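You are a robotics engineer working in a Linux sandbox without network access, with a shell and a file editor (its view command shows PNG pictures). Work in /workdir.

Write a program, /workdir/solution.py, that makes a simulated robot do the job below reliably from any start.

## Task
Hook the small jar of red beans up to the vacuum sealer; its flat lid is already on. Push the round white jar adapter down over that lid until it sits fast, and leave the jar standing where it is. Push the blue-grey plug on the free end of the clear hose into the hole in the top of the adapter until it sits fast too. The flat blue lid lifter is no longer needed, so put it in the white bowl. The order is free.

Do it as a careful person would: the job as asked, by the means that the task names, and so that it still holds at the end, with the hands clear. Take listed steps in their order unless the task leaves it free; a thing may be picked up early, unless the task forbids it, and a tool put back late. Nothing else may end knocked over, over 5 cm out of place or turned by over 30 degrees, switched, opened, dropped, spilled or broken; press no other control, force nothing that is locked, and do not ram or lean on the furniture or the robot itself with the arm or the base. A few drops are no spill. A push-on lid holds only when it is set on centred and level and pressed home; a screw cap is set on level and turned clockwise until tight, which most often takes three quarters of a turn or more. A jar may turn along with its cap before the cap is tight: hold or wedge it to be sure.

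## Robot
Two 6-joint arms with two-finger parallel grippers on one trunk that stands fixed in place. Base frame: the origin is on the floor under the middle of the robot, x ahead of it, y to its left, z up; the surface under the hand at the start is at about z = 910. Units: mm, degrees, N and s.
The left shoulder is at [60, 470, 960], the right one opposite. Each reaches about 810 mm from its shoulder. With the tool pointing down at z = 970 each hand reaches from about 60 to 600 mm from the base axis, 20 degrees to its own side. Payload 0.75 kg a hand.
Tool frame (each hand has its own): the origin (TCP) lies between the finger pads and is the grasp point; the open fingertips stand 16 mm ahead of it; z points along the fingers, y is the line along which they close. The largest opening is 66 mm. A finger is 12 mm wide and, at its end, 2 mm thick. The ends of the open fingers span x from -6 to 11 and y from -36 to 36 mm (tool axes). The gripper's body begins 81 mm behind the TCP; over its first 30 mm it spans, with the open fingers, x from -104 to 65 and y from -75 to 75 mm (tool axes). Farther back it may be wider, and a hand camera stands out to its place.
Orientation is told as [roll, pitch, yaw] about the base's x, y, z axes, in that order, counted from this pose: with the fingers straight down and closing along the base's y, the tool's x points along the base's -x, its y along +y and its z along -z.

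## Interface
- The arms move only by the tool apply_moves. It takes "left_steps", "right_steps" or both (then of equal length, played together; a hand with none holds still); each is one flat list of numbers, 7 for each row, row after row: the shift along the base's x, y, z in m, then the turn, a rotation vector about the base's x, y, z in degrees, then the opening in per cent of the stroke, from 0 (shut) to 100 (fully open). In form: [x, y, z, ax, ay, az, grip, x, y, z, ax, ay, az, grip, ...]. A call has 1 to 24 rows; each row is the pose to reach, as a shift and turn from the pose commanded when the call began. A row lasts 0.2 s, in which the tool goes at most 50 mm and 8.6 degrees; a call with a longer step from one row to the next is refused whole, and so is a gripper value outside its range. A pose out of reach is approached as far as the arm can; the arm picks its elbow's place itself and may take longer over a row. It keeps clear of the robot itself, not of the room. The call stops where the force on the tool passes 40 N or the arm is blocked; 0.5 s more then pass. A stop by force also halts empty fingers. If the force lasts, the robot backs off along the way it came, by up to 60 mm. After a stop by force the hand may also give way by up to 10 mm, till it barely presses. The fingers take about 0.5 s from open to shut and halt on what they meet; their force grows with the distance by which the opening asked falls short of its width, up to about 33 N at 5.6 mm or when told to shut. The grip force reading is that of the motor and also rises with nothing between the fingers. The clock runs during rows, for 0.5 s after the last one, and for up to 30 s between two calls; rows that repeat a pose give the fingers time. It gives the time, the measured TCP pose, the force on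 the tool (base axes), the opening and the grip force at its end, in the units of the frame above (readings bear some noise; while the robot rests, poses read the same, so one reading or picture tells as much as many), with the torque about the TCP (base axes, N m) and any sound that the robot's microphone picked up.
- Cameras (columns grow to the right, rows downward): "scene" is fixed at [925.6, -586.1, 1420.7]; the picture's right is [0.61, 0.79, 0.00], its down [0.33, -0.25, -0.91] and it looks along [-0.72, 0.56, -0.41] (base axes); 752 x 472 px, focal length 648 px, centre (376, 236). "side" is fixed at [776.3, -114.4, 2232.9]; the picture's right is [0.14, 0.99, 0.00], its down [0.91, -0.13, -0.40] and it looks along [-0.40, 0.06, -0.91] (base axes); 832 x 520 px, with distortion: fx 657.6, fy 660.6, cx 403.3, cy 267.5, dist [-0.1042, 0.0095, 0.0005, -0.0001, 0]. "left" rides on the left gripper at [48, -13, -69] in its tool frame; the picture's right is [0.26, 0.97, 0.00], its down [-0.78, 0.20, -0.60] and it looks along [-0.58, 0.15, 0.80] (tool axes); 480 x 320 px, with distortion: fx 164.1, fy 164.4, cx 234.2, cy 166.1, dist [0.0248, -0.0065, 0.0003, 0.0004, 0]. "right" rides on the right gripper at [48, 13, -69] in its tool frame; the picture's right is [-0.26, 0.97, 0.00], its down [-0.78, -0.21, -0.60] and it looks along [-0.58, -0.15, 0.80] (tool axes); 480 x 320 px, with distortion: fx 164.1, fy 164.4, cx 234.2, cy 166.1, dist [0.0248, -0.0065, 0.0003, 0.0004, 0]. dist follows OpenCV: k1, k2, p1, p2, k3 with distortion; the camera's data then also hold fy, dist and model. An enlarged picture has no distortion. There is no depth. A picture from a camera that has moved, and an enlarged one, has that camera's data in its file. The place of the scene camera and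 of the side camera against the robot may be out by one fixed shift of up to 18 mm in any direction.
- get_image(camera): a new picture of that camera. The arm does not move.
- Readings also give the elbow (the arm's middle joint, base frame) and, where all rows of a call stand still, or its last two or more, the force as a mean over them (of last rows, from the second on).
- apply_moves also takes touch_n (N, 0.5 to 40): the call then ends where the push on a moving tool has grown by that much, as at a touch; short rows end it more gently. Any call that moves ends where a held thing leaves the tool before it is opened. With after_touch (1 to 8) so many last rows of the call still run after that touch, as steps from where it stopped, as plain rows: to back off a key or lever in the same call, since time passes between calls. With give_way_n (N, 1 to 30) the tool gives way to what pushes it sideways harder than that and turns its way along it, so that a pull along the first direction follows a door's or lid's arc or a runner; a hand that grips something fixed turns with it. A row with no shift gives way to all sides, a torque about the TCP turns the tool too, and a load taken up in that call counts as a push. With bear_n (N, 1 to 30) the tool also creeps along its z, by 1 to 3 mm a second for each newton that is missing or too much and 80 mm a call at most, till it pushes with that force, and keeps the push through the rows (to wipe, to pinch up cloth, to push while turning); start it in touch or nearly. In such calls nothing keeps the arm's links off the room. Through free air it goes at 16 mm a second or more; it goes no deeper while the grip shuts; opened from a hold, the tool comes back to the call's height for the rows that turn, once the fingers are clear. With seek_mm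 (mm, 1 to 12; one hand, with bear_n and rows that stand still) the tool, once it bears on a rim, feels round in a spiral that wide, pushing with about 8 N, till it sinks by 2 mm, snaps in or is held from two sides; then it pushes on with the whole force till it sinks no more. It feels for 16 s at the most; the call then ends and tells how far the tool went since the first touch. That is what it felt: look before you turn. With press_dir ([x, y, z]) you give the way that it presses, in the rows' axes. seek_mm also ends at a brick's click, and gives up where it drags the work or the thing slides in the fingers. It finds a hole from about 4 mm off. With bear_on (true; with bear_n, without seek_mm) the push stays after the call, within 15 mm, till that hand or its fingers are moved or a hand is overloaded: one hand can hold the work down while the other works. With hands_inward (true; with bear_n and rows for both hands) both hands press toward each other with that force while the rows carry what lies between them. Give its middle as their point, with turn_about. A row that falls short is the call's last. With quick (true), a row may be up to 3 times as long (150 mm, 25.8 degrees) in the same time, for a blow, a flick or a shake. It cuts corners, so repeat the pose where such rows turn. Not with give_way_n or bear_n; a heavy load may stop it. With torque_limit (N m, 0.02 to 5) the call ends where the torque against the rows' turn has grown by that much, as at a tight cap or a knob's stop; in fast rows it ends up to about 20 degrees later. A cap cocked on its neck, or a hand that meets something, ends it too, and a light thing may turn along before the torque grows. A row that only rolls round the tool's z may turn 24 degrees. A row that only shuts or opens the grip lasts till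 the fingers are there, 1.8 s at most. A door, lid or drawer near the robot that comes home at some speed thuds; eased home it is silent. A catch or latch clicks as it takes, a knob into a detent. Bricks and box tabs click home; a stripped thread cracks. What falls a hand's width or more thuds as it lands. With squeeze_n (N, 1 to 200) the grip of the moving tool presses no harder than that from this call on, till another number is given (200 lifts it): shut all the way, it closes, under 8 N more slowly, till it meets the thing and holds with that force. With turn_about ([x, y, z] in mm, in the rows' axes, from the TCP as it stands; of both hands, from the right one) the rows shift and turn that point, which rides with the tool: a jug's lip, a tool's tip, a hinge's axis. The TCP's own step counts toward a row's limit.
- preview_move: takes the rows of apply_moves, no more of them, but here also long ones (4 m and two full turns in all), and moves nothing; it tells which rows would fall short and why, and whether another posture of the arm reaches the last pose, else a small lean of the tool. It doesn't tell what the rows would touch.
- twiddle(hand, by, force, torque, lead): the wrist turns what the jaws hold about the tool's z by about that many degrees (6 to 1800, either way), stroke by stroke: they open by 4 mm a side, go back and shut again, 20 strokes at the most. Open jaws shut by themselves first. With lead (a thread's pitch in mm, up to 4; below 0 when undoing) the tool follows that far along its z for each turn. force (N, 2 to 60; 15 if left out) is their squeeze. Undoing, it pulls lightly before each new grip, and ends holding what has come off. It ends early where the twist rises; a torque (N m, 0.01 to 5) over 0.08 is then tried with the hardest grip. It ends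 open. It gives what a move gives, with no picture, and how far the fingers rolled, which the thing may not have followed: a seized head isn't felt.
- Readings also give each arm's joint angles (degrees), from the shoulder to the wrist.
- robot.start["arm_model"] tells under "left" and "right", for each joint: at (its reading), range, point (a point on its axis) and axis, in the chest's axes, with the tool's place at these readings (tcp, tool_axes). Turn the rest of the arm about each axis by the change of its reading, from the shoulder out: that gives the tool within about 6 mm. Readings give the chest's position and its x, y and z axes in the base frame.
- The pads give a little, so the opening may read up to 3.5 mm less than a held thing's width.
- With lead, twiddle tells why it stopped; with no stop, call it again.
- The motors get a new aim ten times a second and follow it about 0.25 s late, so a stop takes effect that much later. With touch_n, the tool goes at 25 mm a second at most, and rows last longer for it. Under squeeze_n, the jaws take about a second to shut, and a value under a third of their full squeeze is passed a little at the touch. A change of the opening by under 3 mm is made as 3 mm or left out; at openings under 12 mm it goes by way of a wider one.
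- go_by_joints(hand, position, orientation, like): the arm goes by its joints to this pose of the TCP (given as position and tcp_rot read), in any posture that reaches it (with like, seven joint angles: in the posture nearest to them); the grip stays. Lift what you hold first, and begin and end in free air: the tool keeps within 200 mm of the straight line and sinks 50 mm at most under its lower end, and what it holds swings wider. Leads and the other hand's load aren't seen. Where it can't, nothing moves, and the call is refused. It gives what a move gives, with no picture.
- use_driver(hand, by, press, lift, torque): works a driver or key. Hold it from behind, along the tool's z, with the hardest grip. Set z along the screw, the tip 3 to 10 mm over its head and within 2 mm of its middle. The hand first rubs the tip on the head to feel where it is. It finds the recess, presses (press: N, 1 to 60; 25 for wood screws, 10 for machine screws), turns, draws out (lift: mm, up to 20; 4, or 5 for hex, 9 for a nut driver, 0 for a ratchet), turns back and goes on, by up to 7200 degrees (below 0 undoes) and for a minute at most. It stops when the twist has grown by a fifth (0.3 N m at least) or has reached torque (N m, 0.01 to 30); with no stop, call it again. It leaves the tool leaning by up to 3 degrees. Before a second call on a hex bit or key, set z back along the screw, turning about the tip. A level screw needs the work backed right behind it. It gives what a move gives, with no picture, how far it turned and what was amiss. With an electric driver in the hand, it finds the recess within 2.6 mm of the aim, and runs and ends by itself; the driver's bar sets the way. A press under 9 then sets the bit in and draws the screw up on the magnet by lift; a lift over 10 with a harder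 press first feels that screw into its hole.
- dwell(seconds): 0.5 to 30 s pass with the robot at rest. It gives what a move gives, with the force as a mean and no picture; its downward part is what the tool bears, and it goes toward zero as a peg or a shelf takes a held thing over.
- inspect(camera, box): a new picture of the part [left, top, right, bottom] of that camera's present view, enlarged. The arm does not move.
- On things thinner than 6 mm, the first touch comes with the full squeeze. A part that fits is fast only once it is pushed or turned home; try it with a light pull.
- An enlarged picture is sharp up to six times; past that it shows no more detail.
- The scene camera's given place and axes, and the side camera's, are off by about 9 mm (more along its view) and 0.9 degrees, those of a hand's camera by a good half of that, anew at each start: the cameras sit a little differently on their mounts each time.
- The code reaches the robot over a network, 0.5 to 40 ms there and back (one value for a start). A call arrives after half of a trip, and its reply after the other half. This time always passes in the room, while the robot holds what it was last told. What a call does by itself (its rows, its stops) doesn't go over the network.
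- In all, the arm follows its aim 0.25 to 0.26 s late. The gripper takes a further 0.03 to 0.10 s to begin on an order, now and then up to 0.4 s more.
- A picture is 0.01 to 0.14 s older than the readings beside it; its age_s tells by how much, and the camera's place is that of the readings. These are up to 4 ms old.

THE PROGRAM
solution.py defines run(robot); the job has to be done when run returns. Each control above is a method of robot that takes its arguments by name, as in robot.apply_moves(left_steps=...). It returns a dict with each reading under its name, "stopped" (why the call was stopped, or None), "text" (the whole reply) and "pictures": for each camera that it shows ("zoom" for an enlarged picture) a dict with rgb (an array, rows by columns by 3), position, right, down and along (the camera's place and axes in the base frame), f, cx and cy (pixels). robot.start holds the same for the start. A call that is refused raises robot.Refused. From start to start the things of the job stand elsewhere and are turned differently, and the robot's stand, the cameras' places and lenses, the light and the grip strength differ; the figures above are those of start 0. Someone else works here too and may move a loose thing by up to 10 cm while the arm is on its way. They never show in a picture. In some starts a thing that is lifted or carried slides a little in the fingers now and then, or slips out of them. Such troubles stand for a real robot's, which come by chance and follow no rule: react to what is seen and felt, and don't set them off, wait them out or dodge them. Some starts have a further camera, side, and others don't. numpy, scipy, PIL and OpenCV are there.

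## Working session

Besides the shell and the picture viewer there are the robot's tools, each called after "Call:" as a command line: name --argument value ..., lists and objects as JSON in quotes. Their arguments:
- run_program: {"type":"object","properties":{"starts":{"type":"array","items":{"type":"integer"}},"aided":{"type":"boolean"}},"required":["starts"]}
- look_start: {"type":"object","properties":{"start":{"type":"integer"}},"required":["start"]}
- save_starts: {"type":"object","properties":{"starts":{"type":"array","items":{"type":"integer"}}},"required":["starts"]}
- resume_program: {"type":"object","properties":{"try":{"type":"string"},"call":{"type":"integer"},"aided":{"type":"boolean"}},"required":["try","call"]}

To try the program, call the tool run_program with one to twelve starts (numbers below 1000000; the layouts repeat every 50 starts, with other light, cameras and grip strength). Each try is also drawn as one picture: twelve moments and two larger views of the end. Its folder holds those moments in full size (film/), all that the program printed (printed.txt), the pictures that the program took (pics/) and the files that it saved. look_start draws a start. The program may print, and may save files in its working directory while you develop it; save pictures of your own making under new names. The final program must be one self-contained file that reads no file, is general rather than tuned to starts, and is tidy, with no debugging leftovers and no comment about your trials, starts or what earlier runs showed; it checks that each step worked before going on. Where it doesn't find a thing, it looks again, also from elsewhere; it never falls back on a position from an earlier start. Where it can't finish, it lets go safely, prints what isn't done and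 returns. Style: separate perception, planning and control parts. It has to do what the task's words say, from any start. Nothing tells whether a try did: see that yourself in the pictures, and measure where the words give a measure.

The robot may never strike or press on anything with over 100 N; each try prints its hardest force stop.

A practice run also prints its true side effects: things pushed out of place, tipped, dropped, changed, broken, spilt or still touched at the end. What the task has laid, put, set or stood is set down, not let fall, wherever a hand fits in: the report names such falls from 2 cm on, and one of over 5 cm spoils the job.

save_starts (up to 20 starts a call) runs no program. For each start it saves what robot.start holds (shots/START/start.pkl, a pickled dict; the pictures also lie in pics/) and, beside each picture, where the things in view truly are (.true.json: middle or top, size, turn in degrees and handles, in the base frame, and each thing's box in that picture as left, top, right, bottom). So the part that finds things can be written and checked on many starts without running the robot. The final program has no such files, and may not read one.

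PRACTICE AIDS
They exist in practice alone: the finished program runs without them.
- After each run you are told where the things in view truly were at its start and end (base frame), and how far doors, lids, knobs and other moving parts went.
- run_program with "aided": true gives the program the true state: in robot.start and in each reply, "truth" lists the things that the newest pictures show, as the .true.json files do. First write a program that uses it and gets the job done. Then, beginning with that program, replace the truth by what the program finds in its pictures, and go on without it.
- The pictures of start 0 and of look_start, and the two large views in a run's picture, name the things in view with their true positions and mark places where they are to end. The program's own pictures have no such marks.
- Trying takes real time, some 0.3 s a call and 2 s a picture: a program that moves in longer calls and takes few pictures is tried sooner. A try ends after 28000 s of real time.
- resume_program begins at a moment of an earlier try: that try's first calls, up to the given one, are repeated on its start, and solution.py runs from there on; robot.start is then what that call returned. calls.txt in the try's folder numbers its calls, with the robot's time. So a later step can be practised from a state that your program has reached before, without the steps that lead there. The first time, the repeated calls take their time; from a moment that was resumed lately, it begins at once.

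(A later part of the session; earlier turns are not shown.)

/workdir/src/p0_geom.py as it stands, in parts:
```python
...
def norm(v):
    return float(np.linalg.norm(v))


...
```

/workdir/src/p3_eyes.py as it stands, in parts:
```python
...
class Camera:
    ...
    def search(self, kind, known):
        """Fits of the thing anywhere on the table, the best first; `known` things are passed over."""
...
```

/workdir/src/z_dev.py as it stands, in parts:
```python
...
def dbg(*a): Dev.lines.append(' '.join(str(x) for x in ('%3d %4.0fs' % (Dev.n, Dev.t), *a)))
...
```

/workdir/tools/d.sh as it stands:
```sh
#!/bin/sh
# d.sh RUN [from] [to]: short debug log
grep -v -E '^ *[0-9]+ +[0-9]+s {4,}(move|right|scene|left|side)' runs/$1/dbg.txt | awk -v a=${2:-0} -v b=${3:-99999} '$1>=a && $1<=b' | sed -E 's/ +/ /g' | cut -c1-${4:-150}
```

```bash
cd /workdir && tools/d.sh 021_start28 18 100 170; echo; tools/d.sh 021_start30 130 175 170; echo; awk '$1>=317 && $1<=332' runs/021_start20/dbg.txt | sed -E 's/ +/ /g' | cut -c1-170
```

```text
 21 50s mount left [0. 0. 0.] [0. 0. 0.] 0.64132550729876
 22 50s slant left [ 2.2 -1.3 0. ]
 22 50s check left adapter [511.2 53.9 935.8] err [14.2 2.9 -0.2] tilt 0.0 sup 0.78 seen 1.00
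 24 54s mount left [0. 0. 0.] [0. 0. 0.] 0.6355924710063766
 25 54s slant left [ 1.8 -1. 0. ]
 25 54s check left jar [ 387.3 248. 1033.2] err [9.3 2. 0.2] tilt 0.5 sup 0.90 seen 1.00
 27 59s mount left [11.4 -7. -4.4] [0. 0.6 0.1] 0.883274181948567
 28 59s check left lid lifter [389.6 32.4 911.8] err [ 1.6 7.4 -7.2] head 106 pitch 0 roll 2 sup 0.88 seen 1.00
 30 65s check left plug [436.8 342. 913.9] err [-5.2 3. -2.1] head -78 pitch -4 roll 3 sup 0.98 seen 1.00
 31 70s take lid lifter right final True cost 2.4 [ 57. 54. 41. -0. 70. -50.]
 36 81s standoff 110 lid lifter [392.4 43.2 910.5] err [ 4.4 18.2 -8.5] head 106 pitch 4 roll -2 sup 0.95 seen 1.00
 39 85s NOT WHERE PLANNED
 43 94s glimpse bowl [ 466.2 -229.6 944. ] err [-3.8 -8.6 0. ] tilt 0.5 
 45 94s glimpse adapter [492.1 41.4 936. ] err [-4.9 -9.6 0. ] tilt 0.3 
 47 94s glimpse jar [ 378.8 228.3 1033. ] err [ 0.8 -17.7 0. ] tilt 0.3 
 49 94s glimpse lid lifter [344. 99.7 919.6] err [-16. -2.3 0.6] head 105 pitch 1 roll -0 
 53 94s glimpse plug [436.4 325.4 916.2] err [ -5.6 -13.6 0.2] head -80 pitch -0 roll 1 
 56 127s slant right [2.8 0.4 0. ]
 56 127s check right bowl [ 476.9 -214.6 943.8] err [ 6.9 6.4 -0.2] tilt 0.6 sup 0.65 seen 0.95
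 60 138s slant left [ 2.2 -1.3 0. ]
 60 138s check left adapter [495.7 58.5 934.7] err [-1.3 7.5 -1.3] tilt 0.7 sup 0.78 seen 1.00
 62 142s slant left [ 2.2 -1.7 0. ]
 62 142s check left jar [ 376.6 250. 1030.5] err [-1.4 4. -2.5] tilt 1.4 sup 0.81 seen 1.00
 64 145s check left lid lifter [363. 108.6 912.7] err [ 3. 6.6 -6.3] head 107 pitch -0 roll 1 sup 0.88 seen 1.00
 66 151s check left plug [439.4 342.6 914.7] err [-2.6 3.6 -1.3] head -78 pitch -5 roll 4 sup 0.98 seen 1.00
 67 156s take lid lifter right final True cost 3.6 [ 59. 60. 33. 17. 59. -56.]
 72 166s standoff 110 lid lifter [362.3 121.8 908.9] err [ 2.3 19.8 -10.1] head 105 pitch 2 roll -2 sup 0.96 seen 1.00
 75 170s standoff 45 lid lifter [359.4 120.9 909.3] err [-0.6 18.9 -9.7] head 106 pitch 2 roll -2 sup 0.97 seen 0.76
 77 172s standoff 16 lid lifter [358.5 121.1 909. ] err [ -1.5 19.1 -10. ] head 106 pitch 1 roll -1 sup 0.95 seen 0.66
 81 177s bear 2 [351.7 135.9 928.6] [-12.2, -21.7, -2.6] snaps 0 None ja[378 246 971] t0 ad[497 51 936] t0 pl[442 339 916] t90 li[366 103 919] t0 bo[ 470 -221 944] t0
 81 177s miss [3.3 1.8 3.2]
 82 179s width 22.9
 84 185s carried lid lifter [ 22. 31. 61. 28. 79. -71.]
 86 186s TROUBLE the bowl was not seen under the lid lifter
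 90 194s hold lid lifter [25.3 0. 11.7] moved [ 0.5 -3.3 -2.9] turned [-2.3 -1.4 0.7] sup 0.99 seen 0.44
 93 196s lowered li[387 -46 921] t3
 96 200s released li[388 -46 919] t0
100 208s glimpse bowl [ 466.2 -229.6 944. ] err [-3.8 -8.6 0. ] tilt 0.5 

130 203s >> heard: snap
130 203s bear 12 [ 319.6 266.5 1083. ] [-0.8, 1.2, 15.2] snaps 1 None 
132 204s adapter pressed ad[ 320 273 1044] t0
134 214s take plug left final True cost 2.2 [-70. 45. 56. 15. 73. 61.]
139 224s NOT WHERE PLANNED
144 234s glimpse jar with the adapter [ 330.6 288.6 1044. ] err [10.6 15.6 0. ] tilt 0.5 
148 241s slant left [-2.1 2.1 0. ]
148 241s check left jar with the adapter [ 314.5 265.9 1048.3] err [-5.5 -7.1 4.3] tilt 1.3 sup 0.85 seen 0.84
153 257s FIND plug
159 270s check left plug [438.7 385.8 917.2] err [-3.3 -3.2 1.2] head -83 pitch -2 roll 1 sup 1.00 seen 1.00
159 270s take plug left final True cost 0.9 [ -14. 22. 91. 0. 67. -111.]
165 284s standoff 110 plug [442.5 382.8 915.6] err [ 0.5 -6.2 -0.4] head -84 pitch 2 roll -1 sup 0.98 seen 1.00
169 289s standoff 45 plug [442.1 383.8 916.2] err [ 0.1 -5.2 0.2] head -84 pitch 2 roll 0 sup 0.83 seen 1.00
171 290s standoff 16 plug [441.9 384.3 916.2] err [-0.1 -4.7 0.2] head -84 pitch 2 roll -1 sup 0.74 seen 1.00
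175 295s bear 2 [446.4 377.1 932.5] [10.2, -3.6, 2.1] snaps 1 None 
175 295s miss [0.3 3.8 4.4]

318 389s right [-11. -14.2 86.2] ax [0.2 0.9] sd [1.3 1.9 1.1] over [0. 0. 0.] jar 0.80/1.00 adapter 0.75/1.00
319 389s scene [-3.3 5.2 78.5] ax [1. 1.3] sd [2.6 5.1 1.7] over [0. 0. 0.] jar 0.79/1.00 adapter 0.76/1.00
321 398s right [ 5.3 -16.5 87.2] ax [ 1.9 -0.1] sd [0.5 2.1 1.1] over [0. 0. 0.] jar 0.81/1.00 adapter 0.76/1.00
321 398s GAP [ 4.4 -10.5 82.7] ax [1.1 1.1] true [ 0.5 -1.5 81.7] tilt 2 F [3.1, -9.6, 2.3] op 39.7
322 402s move 62 [ 1.3 0.7 60.8] 0.2
323 402s scene None jar 0.84/1.00 adapter 0.45/1.00
324 402s right [-1.1 3.8 64.9] ax [-1. -0.5] sd [0.4 1.2 0.7] over [ 0.9 -6.2 0.3] jar 0.72/1.00 adapter 0.67/1.00
324 402s GAP [-1. 3.4 65. ] ax [-0.9 -0.4] true [-2.6 9.2 59.7] tilt 0 F [5.2, -15.6, 5.5] op 39.7
325 405s move 24 [-2.1 2.1 26.5] 0.5
326 406s move 24 [-0.9 0.4 21.7] 0.2
327 406s scene [ 2.3 -2.1 19.2] ax [1.1 0. ] sd [1.1 2.2 0.8] over [-7.7 15.8 -3.7] jar 0.60/0.98 adapter 0.73/1.00
328 406s right [-0.1 2.6 22.5] ax [-0.2 -1.3] sd [0.4 1.2 0.7] over [ 0.9 -6.2 0.3] jar 0.81/0.58 adapter 0.72/1.00
328 406s GAP [ 0.1 2.4 17.9] ax [ 1.1 -0. ] true [-2.5 7. 17.7] tilt 1 F [-4.4, 6.0, 0.5] op 39.7
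329 408s move 24 [ 1.7 1.6 20.3] 0.2
330 408s move 24 [ 0.1 -0.9 24.3] 0.1
331 408s scene [ 0.2 -0.7 24. ] ax [-0.1 -0. ] sd [1.1 2.2 0.7] over [-5.5 11.3 -2.3] jar 0.82/1.00 adapter 0.72/1.00
332 408s right [-0.7 0.6 28.2] ax [-1.3 -1.3] sd [0.4 1.2 0.7] over [ 1. -7.5 0.8] jar 0.81/0.60 adapter 0.68/1.00
332 408s GAP [-0.6 0.9 23.7] ax [-0.1 -0.1] true [-1.9 4. 23.7] tilt 0 F [-3.4, 14.1, -6.5] op 39.7
```

```bash
cd /workdir && tools/d.sh 021_start29 0 400 150 | grep -v "standoff\|slant\|glimpse"
```

```text
 25 28s mount right [-1.5 1.8 1.1] [-0.1 0.4 0.2] 0.8786926479754221
 26 28s check right bowl [ 434.9 -335. 944.2] err [-1.1 3. 0.2] tilt 0.0 sup 0.76 seen 0.87
 29 38s mount left [-3.1 5.2 8.6] [0.4 0.7 0. ] 0.79377543969856
 30 38s check left adapter [389.7 -3. 939.9] err [-10.3 -2. 3.9] tilt 0.0 sup 0.87 seen 1.00
 32 43s check left jar [ 420. 178.4 1036.5] err [-8. 0.4 3.5] tilt 0.5 sup 0.89 seen 1.00
 35 51s check right lid lifter [ 334. -159.2 916.4] err [-2. 2.8 -2.6] head -145 pitch 0 roll -1 sup 0.91 seen 0.89
 35 51s FIND plug
 41 64s check left plug [485.1 281.8 916.9] err [-6.9 -7.2 0.9] head -87 pitch -0 roll 0 sup 0.97 seen 1.00
 42 69s take lid lifter right final True cost 0.9 [48. 27. 84. 0. 69. 13.]
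 55 86s bear 2 [ 340.4 -158. 926.1] [0.5, -0.2, 8.6] snaps 0 None ja[428 178 971] t0 ad[400 -1 936] t0 pl[492 289 916] t90 li[ 336 -162 919] t0 bo[ 43
 55 86s miss [ 1.7 -0.5 -0. ]
 56 88s width 22.8
 59 93s carried lid lifter [ 20. 21. 70. 1. 89. -16.]
 62 95s bowl bowl [ 434.2 -335.9 941.9] err [-1.8 2.1 -2.1] tilt 1.0 sup 0.72 seen 0.40
 64 97s bowl bowl [ 434.5 -336.6 942.3] err [-1.5 1.4 -1.7] tilt 1.4 sup 0.70 seen 0.38
 65 97s hold lid lifter [ 7.2 0. 11.6] moved [ 0. -0.3 5.7] turned [-0.3 -0.3 -0.2] sup 0.87 seen 0.61
 70 102s lowered li[ 436 -336 956] t0 bo[ 437 -337 944] t0
 73 106s released 
 76 110s check right bowl [ 434.8 -334. 944.6] err [-2.2 3. 0.6] tilt 0.1 sup 0.75 seen 1.00
 77 110s blue share [-0.17, -0.13, 0.45, 0.72, 0.74]
 78 115s take adapter left final True cost 0.0 [-54. 44. 51. -2. 65. 6.]
 91 132s miss [-0.2 -0. -2.4]
 92 133s width 39.1
 94 137s carried adapter [-35. 27. 42. -9. 94. 22.]
 95 137s hold adapter [3.7 0. 1.6] moved [1.5 0.5 2.9] turned [ 0.1 -9. 0. ] sup 0.80 seen 0.84
 99 146s GAP [ 6.3 -14. 59.3] ax [-4.3 7. ] true [ 5.9 -12.2 59.9] tilt 9 F [12.3, -9.4, 6.3] op 39.5
102 151s GAP [-1.8 2.9 67. ] ax [-0.2 0.4] true [-1.9 3.8 67.7] tilt 1 F [-19.7, 14.1, -17.1] op 39.5
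107 156s GAP [-0.2 0.5 25.3] ax [ 0.2 -0.1] true [-0.1 1. 25.7] tilt 1 F [-17.5, 12.5, -14.2] op 39.5
112 160s GAP [-1.4 1.3 5.9] ax [-0.2 -0.2] true [-0.9 1.1 5.7] tilt 0 F [20.5, -13.2, 10.0] op 39.5
117 164s GAP [ 0.5 -0.2 9.2] ax [-0.6 0.4] true [ 0.3 -0.2 9.7] tilt 1 F [1.5, -2.3, 6.5] op 39.5
127 173s GAP [ -0. -0.2 -14.5] ax [0.2 0.1] true [ -0.1 -0. -14.3] tilt 1 F [17.9, -11.0, 10.7] op 39.5
130 177s adapter released ad[ 428 178 1042] t0
134 181s press look adapter [ 423.1 177.7 1044.7] err [-4.9 -0.3 2.7] tilt 0.5 sup 0.82 seen 0.89
138 185s press look adapter [ 423.2 177.2 1044.2] err [-4.8 -0.8 2.2] tilt 1.4 sup 0.80 seen 0.79
143 192s bear 4 [ 426.4 176.6 1082.2] [15.5, -11.9, 13.1] snaps 0 None ad[ 427 178 1042] t0
144 193s ease [ 2.3 -1.8 0. ] [-9.6, 9.3, -9.7]
145 195s bear 8 [ 426.4 176.8 1082.3] [10.5, -7.1, 18.8] snaps 0 None 
146 196s ease [ 1.3 -1.1 0. ] [7.5, -5.3, 18.4]
147 198s bear 12 [ 426.7 176.6 1082.4] [8.4, -5.6, 21.9] snaps 0 None ad[ 428 178 1042] t0
148 201s bear 16 [ 426.4 176.9 1082.3] [6.9, -5.6, 25.9] snaps 0 None 
149 204s >> heard: snap
149 204s bear 20 [ 426.5 176.9 1082.4] [6.8, -6.0, 30.4] snaps 1 None 
152 207s adapter pressed ad[ 428 178 1044] t0
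154 216s take plug left final False cost 0.2 [-11. 31. 84. -33. 62. -89.]
170 238s bear 2 [493.4 291. 929.9] [5.9, 1.1, 9.9] snaps 1 None 
170 238s miss [ 0.8 -0.4 -0.4]
171 239s width 16.0
175 243s hold plug [ 7.9 0. 12.9] moved [-0.5 1.1 0.9] turned [3.6 0.2 1.7] sup 0.80 seen 0.67
178 246s lowered pl[541 286 916] t90
181 250s released pl[540 285 916] t90
185 260s check left plug [535.5 280.4 918.3] err [-4.5 -4.6 2.3] head -102 pitch -2 roll 6 sup 0.99 seen 1.00
185 260s take plug left final True cost 1.4 [ -23. 45. 54. 0. 81. -101.]
202 286s bear 2 [538.5 271.9 929. ] [3.0, -0.3, 6.0] snaps 1 None 
202 286s miss [-0.4 2. -0.2]
203 287s width 16.0
206 297s carried plug [-12. 31. 77. -88. 95. -74.]
207 297s hold plug [ 1.3 0. 11. ] moved [-1.3 0.9 1.3] turned [-0.8 2. -0.2] sup 0.84 seen 0.61
213 312s GAP [-7.5 -6. 20.5] ax [ 6.8 -2.4] true [-8.3 -7.2 22. ] tilt 8 F [-2.1, 1.0, 2.3] op 16.0
216 316s GAP [ 0.9 -2.6 32.2] ax [-1.1 1.2] true [ 1.4 -3.4 33.8] tilt 3 F [1.4, -2.4, -9.1] op 16.0
220 320s GAP [ 0.2 0.8 14.3] ax [0.1 0. ] true [-0. -0. 15.8] tilt 3 F [-14.6, 4.5, -1.2] op 16.0
222 321s GAP [-0.3 0.4 4.5] ax [ 0.3 -0.1] true [-0.1 -1. 5.8] tilt 3 F [1.3, 1.0, 5.4] op 16.0
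227 326s GAP [ 0.3 -0.4 -0.5] ax [0.3 0.3] true [-0.1 -1.1 0.8] tilt 3 F [-4.3, -1.0, 4.3] op 16.0
228 329s bear 4 [ 437.8 194.3 1105.8] [1.1, -0.9, 9.0] snaps 1 None pl[ 428 177 1085] t3
229 331s bear 8 [ 437.8 194.5 1105.6] [4.7, -1.7, 12.1] snaps 1 None 
230 334s bear 12 [ 437.6 194.8 1105.4] [3.3, -1.0, 16.6] snaps 1 None 
231 336s bear 16 [ 437.7 195.1 1105. ] [4.6, -0.4, 21.1] snaps 1 None pl[ 427 177 1085] t4
232 339s bear 20 [ 437.7 195.4 1104.7] [3.1, 0.2, 25.2] snaps 1 None 
233 341s bear 23 [ 437.6 195.9 1104.2] [3.3, 1.0, 27.8] snaps 1 None pl[ 427 178 1085] t5
234 344s bear 26 [ 437.4 196.5 1102.6] [0.9, 1.6, 32.3] snaps 1 None ja[428 177 971] t0 ad[ 428 177 1044] t0 pl[ 427 178 1085] t7
235 346s bear 30 [ 437.8 197.6 1099.3] [-0.6, 2.9, 37.0] snaps 1 None pl[ 427 179 1084] t10
240 351s GAP [1.4 0.6 0.8] ax [0.6 1.8] true [-0.2 -0.6 2.8] tilt 7 F [-5.4, 2.4, -4.8] op 16.0
244 354s GAP [ 0.5 -1.3 4.6] ax [ 0.1 -0. ] true [-1. -2. 5.8] tilt 6 F [0.0, -0.9, -8.0] op 16.0
248 358s GAP [-0.1 -0.1 6.4] ax [ 0.5 -0.6] true [-1.2 -0.8 7.8] tilt 5 F [-11.1, 0.5, -4.0] op 16.0
253 362s GAP [-0. 0.5 -0.8] ax [ 0.2 -0.6] true [-2.1 -0.8 0.8] tilt 5 F [2.6, -1.3, 5.3] op 16.0
254 365s bear 4 [ 436.8 193.1 1101.8] [4.2, 1.3, 9.7] snaps 1 None pl[ 426 176 1085] t5
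255 367s bear 8 [ 436.9 193.2 1101.7] [5.7, 0.4, 13.3] snaps 1 None pl[ 426 176 1085] t6
256 370s bear 12 [ 436.9 193.3 1101.6] [5.3, 1.6, 16.1] snaps 1 None 
257 372s bear 16 [ 436.9 193.6 1101.4] [6.6, 1.3, 20.9] snaps 1 None 
258 375s bear 20 [ 437. 193.8 1101.2] [5.2, 2.8, 24.5] snaps 1 None 
259 377s bear 23 [ 437. 193.9 1101. ] [4.2, 2.4, 28.4] snaps 1 None 
260 380s bear 26 [ 437. 194. 1100.8] [3.2, 3.0, 32.5] snaps 1 None pl[ 426 176 1085] t7
261 381s ease [-1.1 1.3 0. ] [8.4, 0.9, 32.8]
262 383s bear 30 [ 436.4 194.7 1099.4] [3.3, 1.4, 36.5] snaps 1 None ad[ 428 176 1044] t0 pl[ 426 177 1085] t7
267 387s GAP [ 0. -0. -0.7] ax [0.4 1.2] true [-2.1 -1.4 -0.2] tilt 6 F [-1.5, -1.1, 2.1] op 16.0
271 390s GAP [ 0.4 3.2 -0.6] ax [ 0.6 -1.1] true [-1.2 1.4 0.8] tilt 5 F [15.5, -4.7, -0.1] op 16.0
275 394s GAP [-0.6 1.1 3.7] ax [0.4 0.1] true [-2.1 -0. 4.8] tilt 5 F [18.3, -1.2, -2.4] op 16.0
280 398s GAP [-0.2 1. -0.8] ax [-0. 0.4] true [-2. -1.2 0.8] tilt 5 F [-11.8, 2.6, 1.8] op 16.0
281 401s bear 4 [ 436.7 192.9 1100.7] [-0.7, 2.8, 8.4] snaps 1 None ja[428 176 971] t0 ad[ 429 176 1045] t0 pl[ 427 176 1085] t5
282 404s bear 8 [ 436.7 192.8 1100.6] [2.1, 1.9, 12.2] snaps 1 None 
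283 406s bear 12 [ 436.7 192.8 1100.4] [2.8, 1.7, 15.9] snaps 1 None ja[429 176 971] t0 ad[ 429 175 1045] t0
284 408s bear 16 [ 436.7 192.9 1100.2] [2.2, 1.7, 21.1] snaps 1 None ad[ 429 175 1045] t1 pl[ 427 175 1085] t6
285 411s bear 20 [ 436.7 193.1 1100. ] [1.1, 2.6, 25.9] snaps 1 None ad[ 429 175 1045] t0 pl[ 427 176 1085] t6
286 412s ease [-0.7 1.3 0. ] [5.3, 0.6, 26.1]
287 414s bear 23 [ 436.6 194.1 1099.3] [6.1, 1.1, 28.3] snaps 1 None ad[ 429 176 1044] t0 pl[ 426 176 1085] t7
288 417s bear 26 [ 436.5 194.2 1099.1] [4.6, 0.1, 31.6] snaps 1 None 
289 420s bear 30 [ 436. 194.5 1097.9] [3.2, 2.2, 35.9] snaps 1 None pl[ 426 177 1085] t8
294 423s GAP [-0.1 0.4 -0.7] ax [0. 1.9] true [-1. -0.6 0.8] tilt 5 F [-4.3, 0.8, 1.1] op 16.0
298 426s GAP [ 0.6 -0.8 1.1] ax [-0.5 -0.5] true [-0.8 -1.8 2.8] tilt 3 F [-4.4, 1.1, -5.0] op 16.0
303 430s GAP [-0.6 -0.7 -0.6] ax [-0.1 -0.4] true [-2. -1.9 0.8] tilt 4 F [-15.4, 1.9, 0.0] op 16.0
304 434s bear 4 [ 436.6 190.4 1099.7] [-3.6, 1.2, 8.3] snaps 1 None ja[429 175 971] t0 ad[ 429 175 1045] t0 pl[ 427 173 1085] t3
305 436s bear 8 [ 436.7 190.6 1099.5] [0.0, 0.5, 12.5] snaps 1 None ad[ 429 175 1044] t0 pl[ 427 174 1085] t4
306 439s bear 12 [ 436.6 190.5 1099.2] [1.7, 1.0, 15.9] snaps 1 None 
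307 441s bear 16 [ 436.6 190.5 1099. ] [2.0, 2.9, 19.8] snaps 1 None 
308 444s bear 20 [ 436.6 190.8 1098.7] [2.0, 2.2, 25.4] snaps 1 None pl[ 427 174 1085] t5
309 446s bear 23 [ 436.5 191.3 1098.6] [1.2, 1.6, 28.6] snaps 1 None pl[ 426 174 1085] t5
310 449s bear 26 [ 436.5 191.5 1098.3] [1.3, 1.9, 33.2] snaps 1 None pl[ 426 174 1085] t6
311 450s ease [-1.1 1. 0. ] [-0.3, 3.0, 32.2]
312 452s bear 30 [ 436.3 191.5 1097.1] [-0.2, 2.2, 36.4] snaps 1 None 
317 456s GAP [-0.2 -1.1 -0.6] ax [-0.6 1.3] true [-1.8 -2.4 0.8] tilt 3 F [-4.4, 1.3, 2.1] op 16.0
321 459s GAP [1.2 0.7 2. ] ax [ 0.3 -0.8] true [ 0.9 -0.7 2.8] tilt 2 F [-4.1, -0.2, -3.0] op 16.0
323 461s GAP [0.9 0.5 3.4] ax [ 0.2 -0.2] true [ 0.9 -0.9 4.8] tilt 2 F [10.0, -2.6, 0.2] op 16.0
328 465s GAP [ 1. 0.7 -1.1] ax [1.2 0.6] true [ 0.6 0.8 -0.2] tilt 3 F [14.4, -3.2, 3.4] op 16.0
329 468s bear 4 [ 437.8 191.7 1096. ] [10.2, -1.3, 8.9] snaps 1 None ja[428 174 971] t0 ad[ 428 174 1044] t0 pl[ 428 175 1083] t3
330 469s ease [ 1.5 -0.2 0. ] [8.9, -1.3, 8.7]
331 471s bear 8 [ 437.7 191.9 1095.7] [7.3, 0.3, 13.1] snaps 1 None 
332 474s bear 12 [ 437.3 191.9 1094.6] [6.8, 1.1, 16.4] snaps 1 None pl[ 428 175 1082] t3
333 476s bear 16 [ 437.2 192.2 1093.6] [7.5, -0.4, 20.1] snaps 1 None pl[ 428 175 1081] t4
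334 479s bear 20 [ 437.1 192.6 1092.8] [5.4, 0.2, 25.6] snaps 1 None ad[ 427 174 1044] t0 pl[ 427 175 1081] t4
335 481s >> heard: snap
335 481s bear 23 [ 437.1 192.5 1089.2] [5.9, 1.0, 29.6] snaps 2 None pl[ 427 175 1077] t4
336 484s bear 2 [ 437.1 192. 1090.1] [-3.7, 0.8, 8.6] snaps 2 None ja[427 174 971] t0 pl[ 427 175 1077] t3
339 487s plug released pl[ 428 175 1077] t3
346 505s END cpu 60
```

```bash
cd /workdir && cat tools/gf.py | head -40; python tools/gf.py 021_start20 3 86 87 88 318 319 321
```

```text
# gf.py RUN cols calls... : fits drawn on their pictures
exec(open('/workdir/tools/dev.py').read())
K={k.name:k for k in (JAR,ADAPTER,BOWL,LIFTER,PLUG,CAPPED_JAR)}
def fits(run): return pickle.load(open(glob.glob(f'/workdir/runs/{run}*/fits.pkl')[0],'rb'))
def view_of(run,f):
    v=View.of(entry(run,f['n'])['r']['pictures']['zoom']); v.pose=Pose(*f['view'])
    v.hidden=np.unpackbits(f['hidden'])[:v.hidden.size].reshape(v.hidden.shape); return v
def model_of(f): return K[f['kind']].model if f['kind'] in K else fingers(f['opening'])
def tile(run,n,W):
    F=[f for f in fits(run) if f['n']==n]
    if not F:
        p=list(entry(run,n)['r']['pictures'].values())[0]; v=View.of(p); return draw(v,[],W/v.size[0],'%s %d'%(run,n))
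    v=view_of(run,F[-1]); sc=W/v.size[0]; im=draw(v,[],sc,'%s %d %s '%(run[-3:],n,F[0]['cam'])+' '.join('%s %.2f/%.2f'%(f['kind'][:4],f['support'],f['seen']) for f in F),gain=1.15)
    for f,col in zip(F[::-1],((0,0,255),(255,80,0),(255,0,255),(0,255,255))):
        w=view_of(run,f); o=Outline(w,model_of(f),Pose(*f['pose']),spacing=7/sc)
        for p,s in zip(o.pixels,w.shows(o.pixels)):
            q=(p+.5)*sc-.5
            if abs(q).max()<5000: cv2.circle(im,(int(q[0]*16),int(q[1]*16)),13,col if s else (0,200,0),-1,cv2.LINE_AA,4)
    return im
if __name__=='__main__':
    run=sys.argv[1]; cols=int(sys.argv[2]); W=min(1760//cols,750); ims=[]
    for a in sys.argv[3:]:
        if ':' in a: run,a=a.split(':')
        if '-' in a:
            lo,hi=map(int,a.split('-')); ns=[e['n'] for e in log(run) if lo<=e['n']<=hi and e['r'].get('pictures')]
        else: ns=[int(a)]
        ims+=[tile(run,n,W) for n in ns]
    sheet(ims,cols)Traceback (most recent call last):
  File "/workdir/tools/gf.py", line 27, in <module>
    ims+=[tile(run,n,W) for n in ns]
          ~~~~^^^^^^^^^
  File "/workdir/tools/gf.py", line 12, in tile
    p=list(entry(run,n)['r']['pictures'].values())[0]; v=View.of(p); return draw(v,[],W/v.size[0],'%s %d'%(run,n))
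      ~~~~~~~~~~~~~~~~~~~~~~~~~~~~~~~~~~~~~~~~~~~~^^^
IndexError: list index out of range
```

View /workdir/view/m.png

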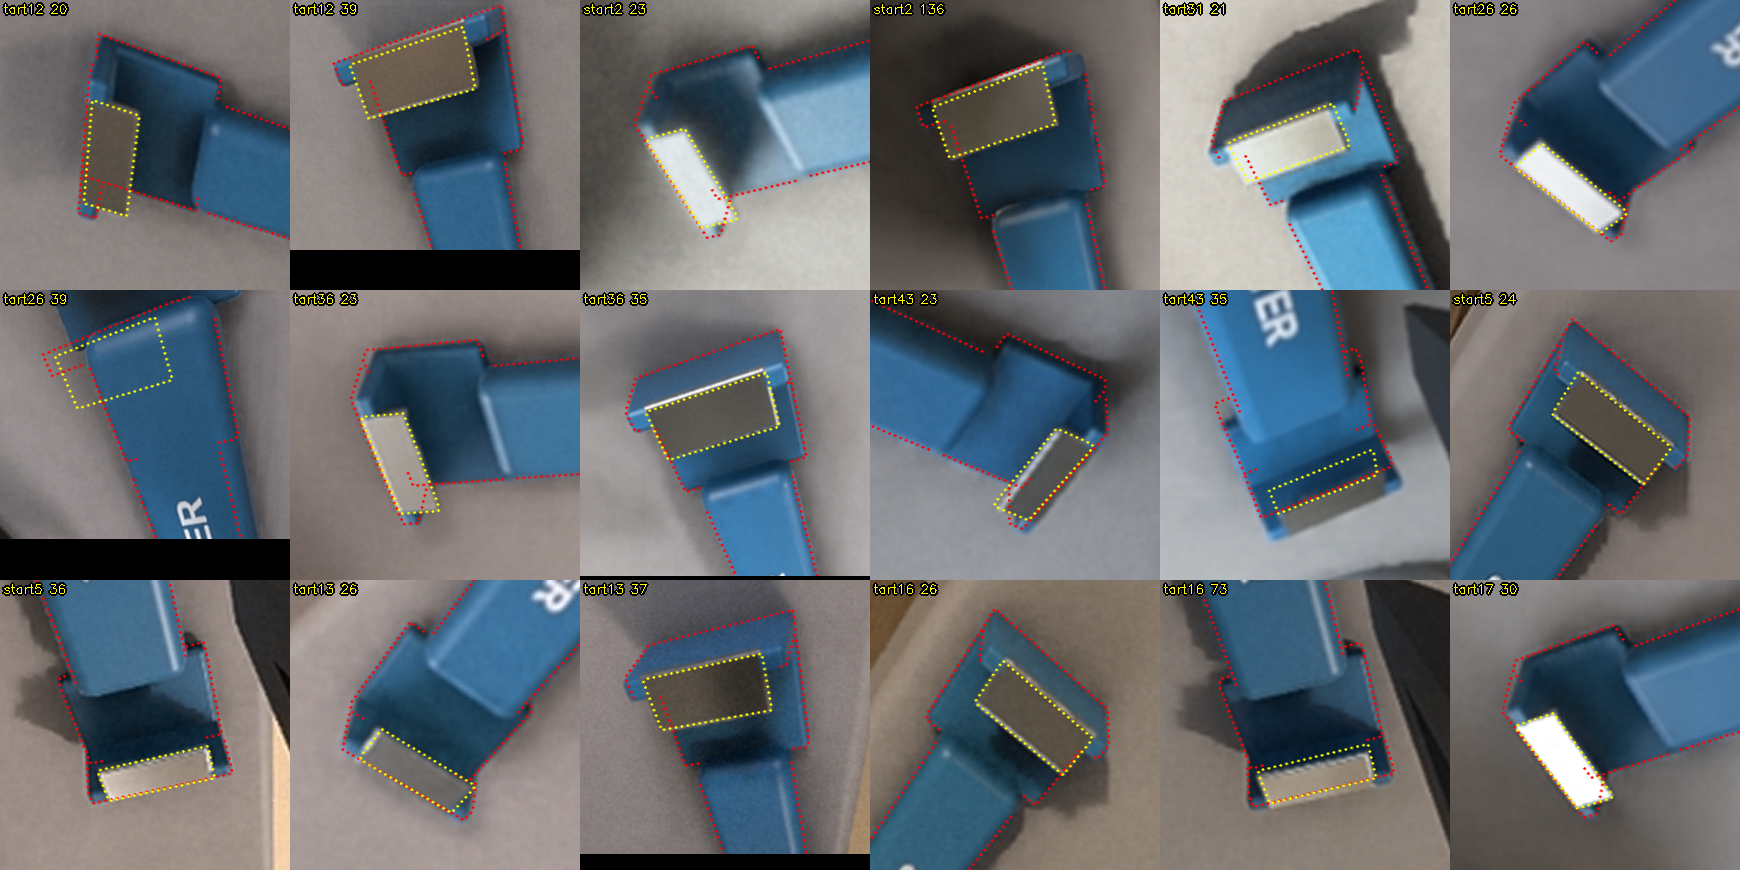

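```bash
cd /workdir && python tools/gf.py 021_start20 3 86-88 317-321
```

```text
(no output)
```

View /workdir/view/m.png

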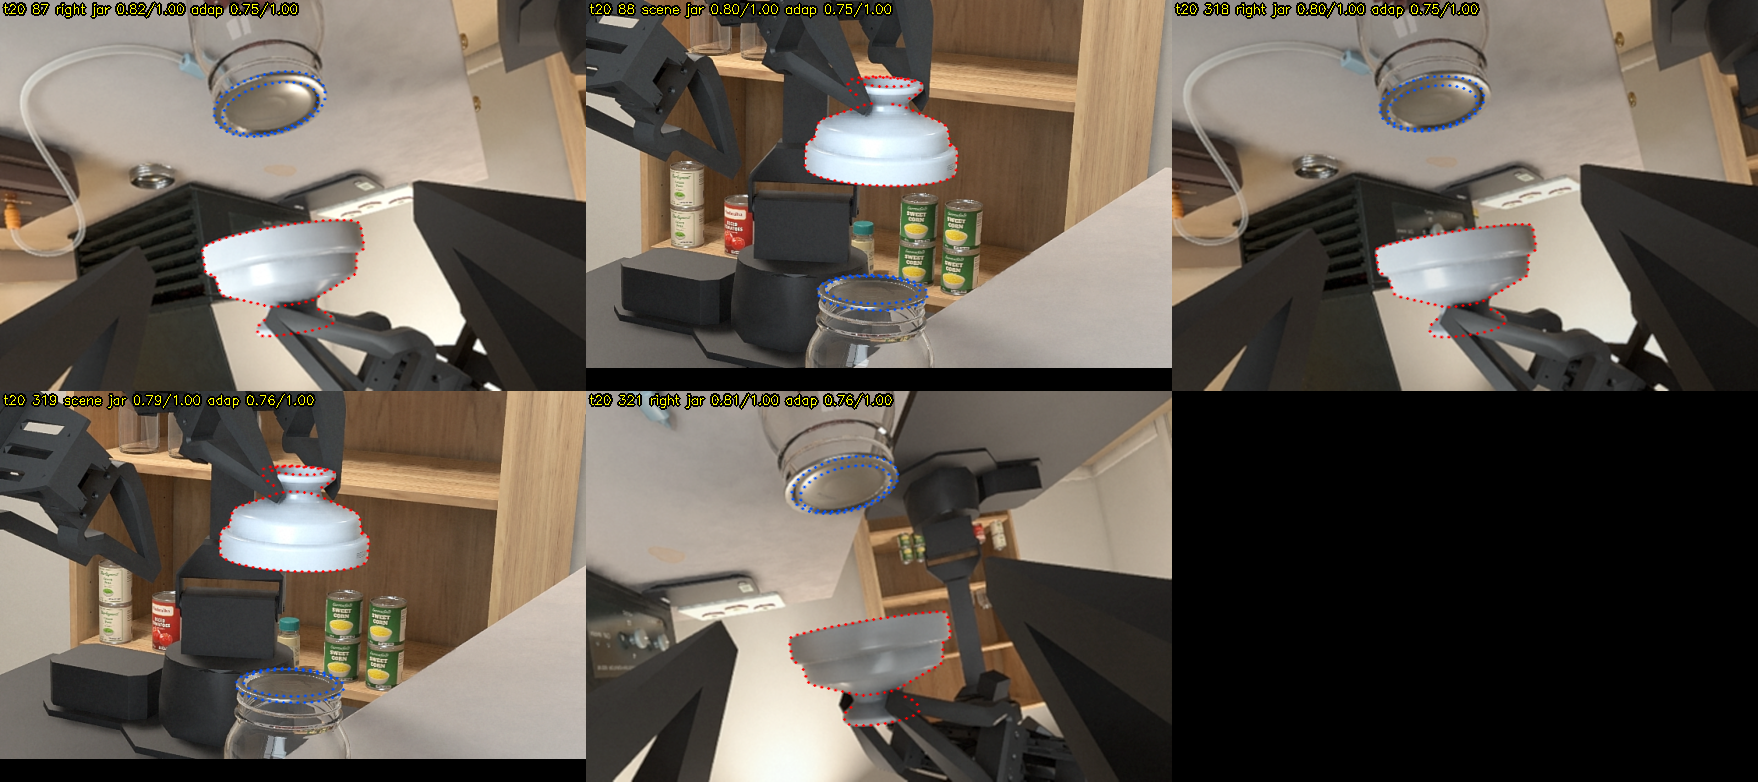

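```bash
cd /workdir && awk '$1>=208 && $1<=228' runs/021_start29/dbg.txt | sed -E 's/ +/ /g' | cut -c1-170; python tools/gf.py 021_start29 3 221-227 252-253 021_start28:85-86
```

```text
210 306s right [-5.9 -3.1 20.2] ax [ 7.5 -3.2] sd [2.3 3.3 1.2] over [0. 0. 0.] jar wit 0.87/1.00 plug 0.90/1.00
211 306s scene None jar wit 0.22/1.00
213 312s right [-8.7 -7.3 20.6] ax [ 2.7 -4.4] sd [3.7 2.7 0.9] over [0. 0. 0.] jar wit 0.87/1.00 plug 0.89/1.00
213 312s GAP [-7.5 -6. 20.5] ax [ 6.8 -2.4] true [-8.3 -7.2 22. ] tilt 8 F [-2.1, 1.0, 2.3] op 16.0
214 315s move 35 [ 0.8 -0.8 30.8] 1.2
215 316s move 35 [ 1. -0.8 33.9] 0.2
216 316s right [ 0.1 -3.3 32.3] ax [-0.9 1.8] sd [2.8 2.2 0.6] over [-1.4 -1. 0.4] jar wit 0.83/1.00 plug 0.86/1.00
216 316s GAP [ 0.9 -2.6 32.2] ax [-1.1 1.2] true [ 1.4 -3.4 33.8] tilt 3 F [1.4, -2.4, -9.1] op 16.0
217 318s move 14 [-3.1 1.3 18.5] 0.9
218 319s move 14 [-1.2 1.2 12.2] 0.2
219 320s move 14 [-0.1 0.4 13.7] 0.2
220 320s right [ 0.8 1.3 14.1] ax [0.6 0.4] sd [1.7 1.4 0.5] over [-1.4 -1. 0.4] jar wit 0.84/1.00 plug 1.00/0.80
220 320s GAP [ 0.2 0.8 14.3] ax [0.1 0. ] true [-0. -0. 15.8] tilt 3 F [-14.6, 4.5, -1.2] op 16.0
221 321s move 5 [-0.3 -0. 4.3] 0.5
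222 321s right [0.2 0.8 4.3] ax [0.2 0. ] sd [1.8 1.4 0.6] over [-1.4 -1. 0.4] jar wit 0.82/0.93 plug 0.91/0.80
222 321s GAP [-0.3 0.4 4.5] ax [ 0.3 -0.1] true [-0.1 -1. 5.8] tilt 3 F [1.3, 1.0, 5.4] op 16.0
223 323s move 3 [-0.2 -0.3 2.1] 0.5
224 324s move 1.5 [-0.2 -0.3 1.9] 0.5
225 325s move 0 [ 0.4 -0.6 -0.5] 0.4
226 326s move -1.5 [ 0.1 -0.3 -0.9] 0.4
227 326s right [ 0.2 -0.5 -0.4] ax [0.4 0.5] sd [1.9 1.5 0.6] over [-1.4 -1. 0.4] jar wit 0.80/0.87 plug 0.95/0.75
227 326s GAP [ 0.3 -0.4 -0.5] ax [0.3 0.3] true [-0.1 -1.1 0.8] tilt 3 F [-4.3, -1.0, 4.3] op 16.0
228 329s bear 4 [ 437.8 194.3 1105.8] [1.1, -0.9, 9.0] snaps 1 None pl[ 428 177 1085] t3
```

View /workdir/view/m.png

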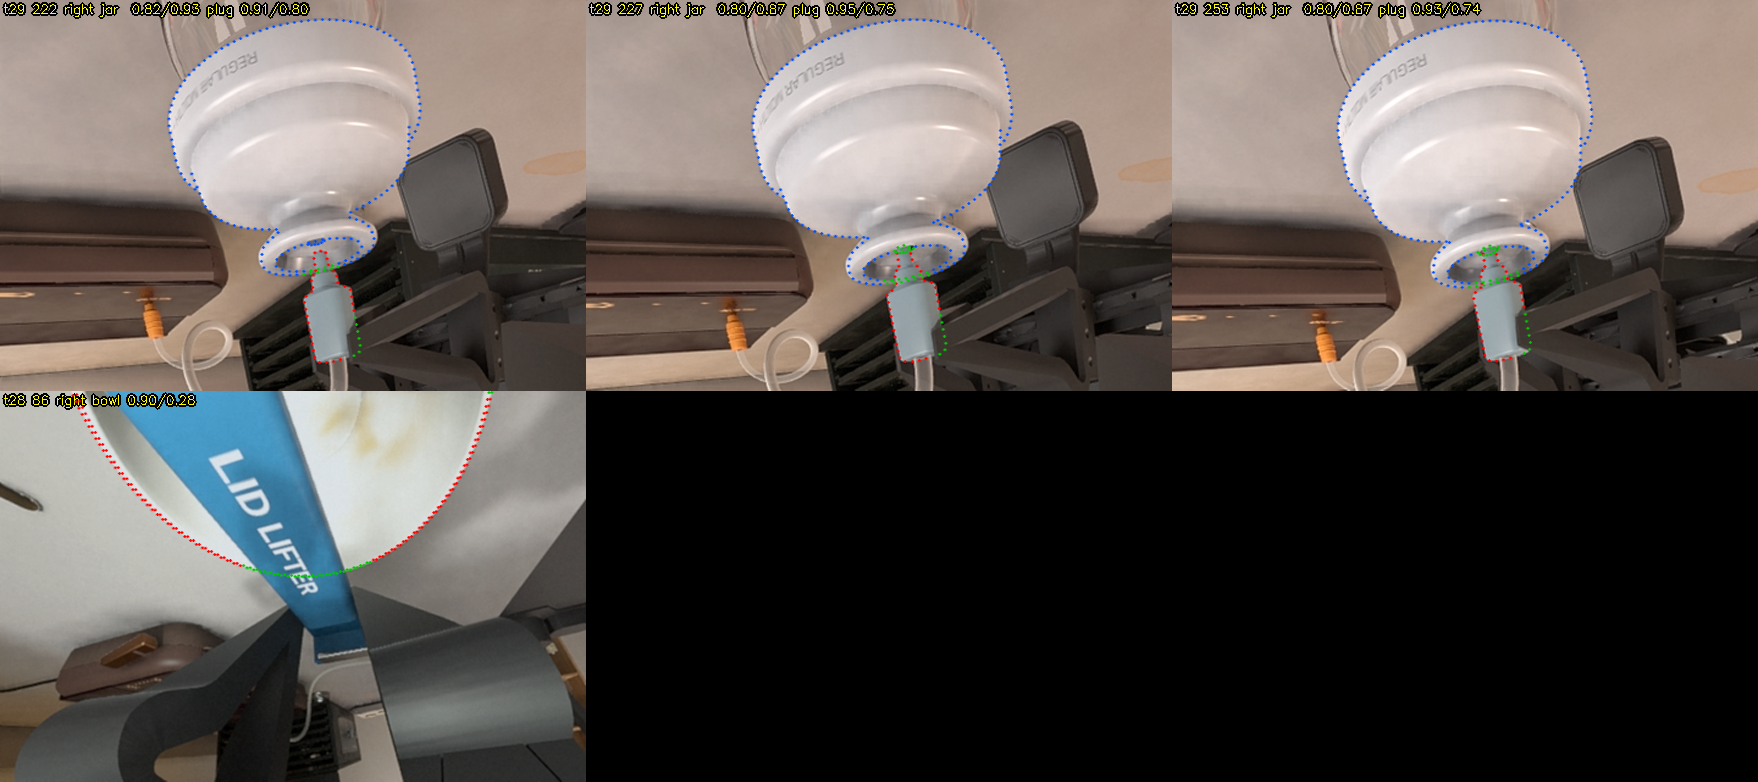

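```bash
cd /workdir && tools/d.sh 021_start30 0 40 150 | grep -i "plug\|mount"; python tools/gf.py 021_start30 4 22-34 139 149-159
```

```text
 13 21s mount right [ 3.2 -3.2 3.6] [-0.2 0.8 0.3] 0.9365943449288117
 18 33s mount left [0. 0. 0.] [0. 0. 0.] 0.6681450501482463
 21 38s mount left [-2.2 1.9 -3.8] [ 0.5 0.6 -0.4] 0.9100504410249792
 24 42s FIND plug
 31 64s check left plug [306.6 -3.1 915.8] err [-135.4 -392.1 -0.2] head -135 pitch 2 roll 178 sup 0.56 seen 1.00Traceback (most recent call last):
  File "/workdir/tools/gf.py", line 27, in <module>
    ims+=[tile(run,n,W) for n in ns]
          ~~~~^^^^^^^^^
  File "/workdir/tools/gf.py", line 12, in tile
    p=list(entry(run,n)['r']['pictures'].values())[0]; v=View.of(p); return draw(v,[],W/v.size[0],'%s %d'%(run,n))
      ~~~~~~~~~~~~~~~~~~~~~~~~~~~~~~~~~~~~~~~~~~~~^^^
IndexError: list index out of range
```

View /workdir/view/m.png

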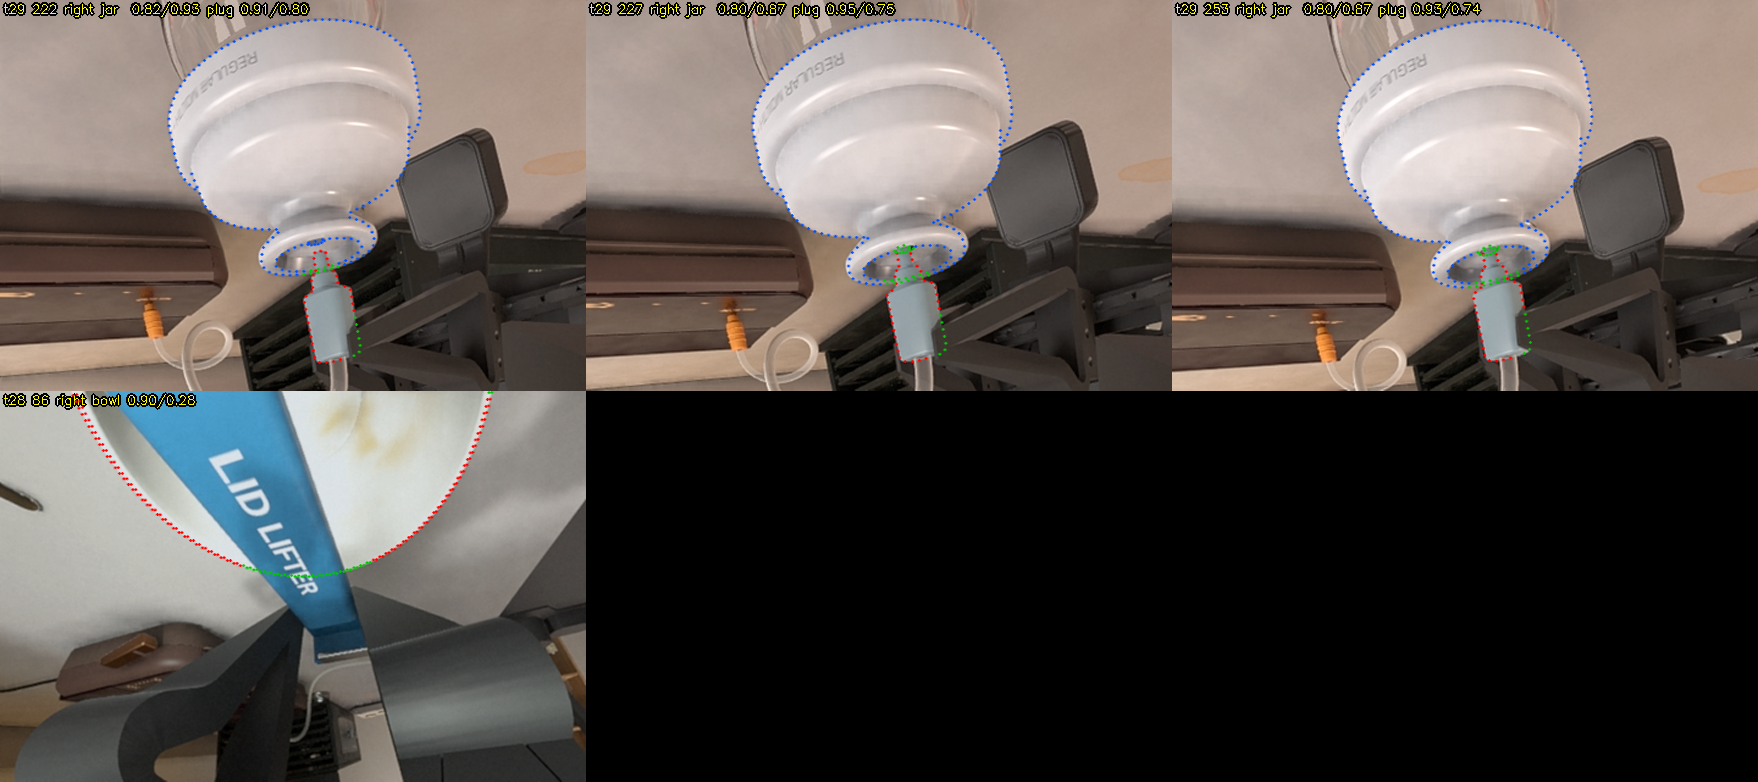

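```bash
cd /workdir && python - <<'E'
import re,glob,collections,numpy as np
S=collections.defaultdict(list)
for f in glob.glob('runs/02[01]*/dbg.txt')+glob.glob('runs/019*/dbg.txt'):
    for l in open(f):
        m=re.search(r's (check \w+|standoff \d+) (.*?) \[.*err \[(.*?)\].*sup ([\d.]+) seen',l)
        if m:
            e=np.linalg.norm([float(x) for x in m[3].split()])
            S[m[1].replace(' left','').replace(' right',''),m[2],f[5:8]=='021'].append((float(m[4]),e))
for k in sorted(S): print(k,len(S[k]),' '.join('%.2f(%d)'%x for x in sorted(S[k])[:5]))
E
sed -i 's/p=list(entry(run,n)\[.r.\]\[.pictures.\].values())\[0\]; v=View.of(p); return/p=list(entry(run,n)["r"]["pictures"].values())[0]; v=View.of(p); return/' tools/gf.py; sed -i "s/        else: ns=\[int(a)\]/        else: ns=[int(a)] if entry(run,int(a))['r'].get('pictures') else []/" tools/gf.py
```

```text
('check', 'adapter', False) 20 0.59(17) 0.76(17) 0.78(8) 0.79(5) 0.80(14)
('check', 'adapter', True) 10 0.76(6) 0.78(6) 0.78(7) 0.78(14) 0.87(3)
('check', 'bowl', False) 69 0.60(5) 0.65(9) 0.73(9) 0.74(2) 0.74(3)
('check', 'bowl', True) 16 0.65(9) 0.65(10) 0.66(9) 0.66(12) 0.74(9)
('check', 'jar', False) 18 0.64(34) 0.66(33) 0.67(20) 0.72(37) 0.83(4)
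('check', 'jar', True) 10 0.52(17) 0.80(6) 0.81(4) 0.88(6) 0.89(2)
('check', 'jar with the adapter', False) 6 0.76(5) 0.79(3) 0.82(5) 0.82(6) 0.84(6)
('check', 'jar with the adapter', True) 1 0.85(9)
('check', 'lid lifter', False) 37 0.55(22) 0.57(9) 0.57(14) 0.58(8) 0.59(10)
('check', 'lid lifter', True) 9 0.87(10) 0.88(9) 0.88(9) 0.88(10) 0.89(5)
('check', 'plug', False) 28 0.97(2) 0.97(5) 0.97(6) 0.97(7) 0.97(16)
('check', 'plug', True) 14 0.56(414) 0.97(9) 0.97(10) 0.97(10) 0.98(4)
('standoff 10', 'adapter', False) 14 0.74(7) 0.75(5) 0.79(8) 0.80(4) 0.82(2)
('standoff 10', 'lid lifter', False) 19 0.73(7) 0.74(25) 0.74(25) 0.75(7) 0.76(15)
('standoff 10', 'plug', False) 18 0.56(15) 0.61(4) 0.65(4) 0.67(2) 0.67(2)
('standoff 110', 'adapter', False) 14 0.75(5) 0.75(6) 0.78(8) 0.79(4) 0.81(9)
('standoff 110', 'adapter', True) 7 0.73(6) 0.79(4) 0.80(3) 0.84(4) 0.84(10)
('standoff 110', 'lid lifter', False) 22 0.57(14) 0.61(14) 0.71(38) 0.76(38) 0.80(9)
('standoff 110', 'lid lifter', True) 9 0.89(2) 0.89(5) 0.94(1) 0.95(3) 0.95(20)
('standoff 110', 'plug', False) 18 0.76(12) 0.89(11) 0.90(7) 0.90(11) 0.91(10)
('standoff 110', 'plug', True) 9 0.94(4) 0.96(5) 0.97(4) 0.97(5) 0.97(10)
('standoff 16', 'adapter', True) 7 0.52(7) 0.69(5) 0.77(2) 0.81(2) 0.82(4)
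('standoff 16', 'lid lifter', True) 7 0.86(4) 0.88(2) 0.91(1) 0.92(4) 0.92(5)
('standoff 16', 'plug', True) 9 0.69(1) 0.72(2) 0.73(5) 0.74(4) 0.74(5)
('standoff 40', 'adapter', False) 14 0.73(5) 0.74(5) 0.77(7) 0.79(4) 0.81(13)
('standoff 40', 'lid lifter', False) 17 0.56(12) 0.73(29) 0.74(42) 0.76(7) 0.78(10)
('standoff 40', 'plug', False) 18 0.60(14) 0.74(4) 0.74(6) 0.76(3) 0.76(7)
('standoff 45', 'adapter', True) 7 0.74(5) 0.77(3) 0.79(3) 0.81(6) 0.82(3)
('standoff 45', 'lid lifter', True) 7 0.86(4) 0.89(2) 0.91(3) 0.92(2) 0.93(6)
('standoff 45', 'plug', True) 9 0.78(2) 0.81(1) 0.81(2) 0.83(5) 0.84(5)
```

```bash
cd /workdir && grep -H "check .* jar \[.*sup 0.5\|standoff 16 adapter.*sup 0.[56]" runs/021*/dbg.txt | sed -E 's/ +/ /g' | cut -c1-170
```

```text
runs/021_start28/dbg.txt:178 352s standoff 16 adapter [497.8 56.3 935.9] err [ 0.8 5.3 -0.1] tilt 1.0 sup 0.69 seen 1.00
runs/021_start33/dbg.txt: 28 46s check left jar [ 384.1 278.6 1039.8] err [-14.9 5.6 6.8] tilt 1.8 sup 0.52 seen 1.00
runs/021_start33/dbg.txt: 79 128s standoff 16 adapter [481.9 -40.2 928.5] err [-1.1 1.8 -7.5] tilt 2.5 sup 0.52 seen 0.82
```

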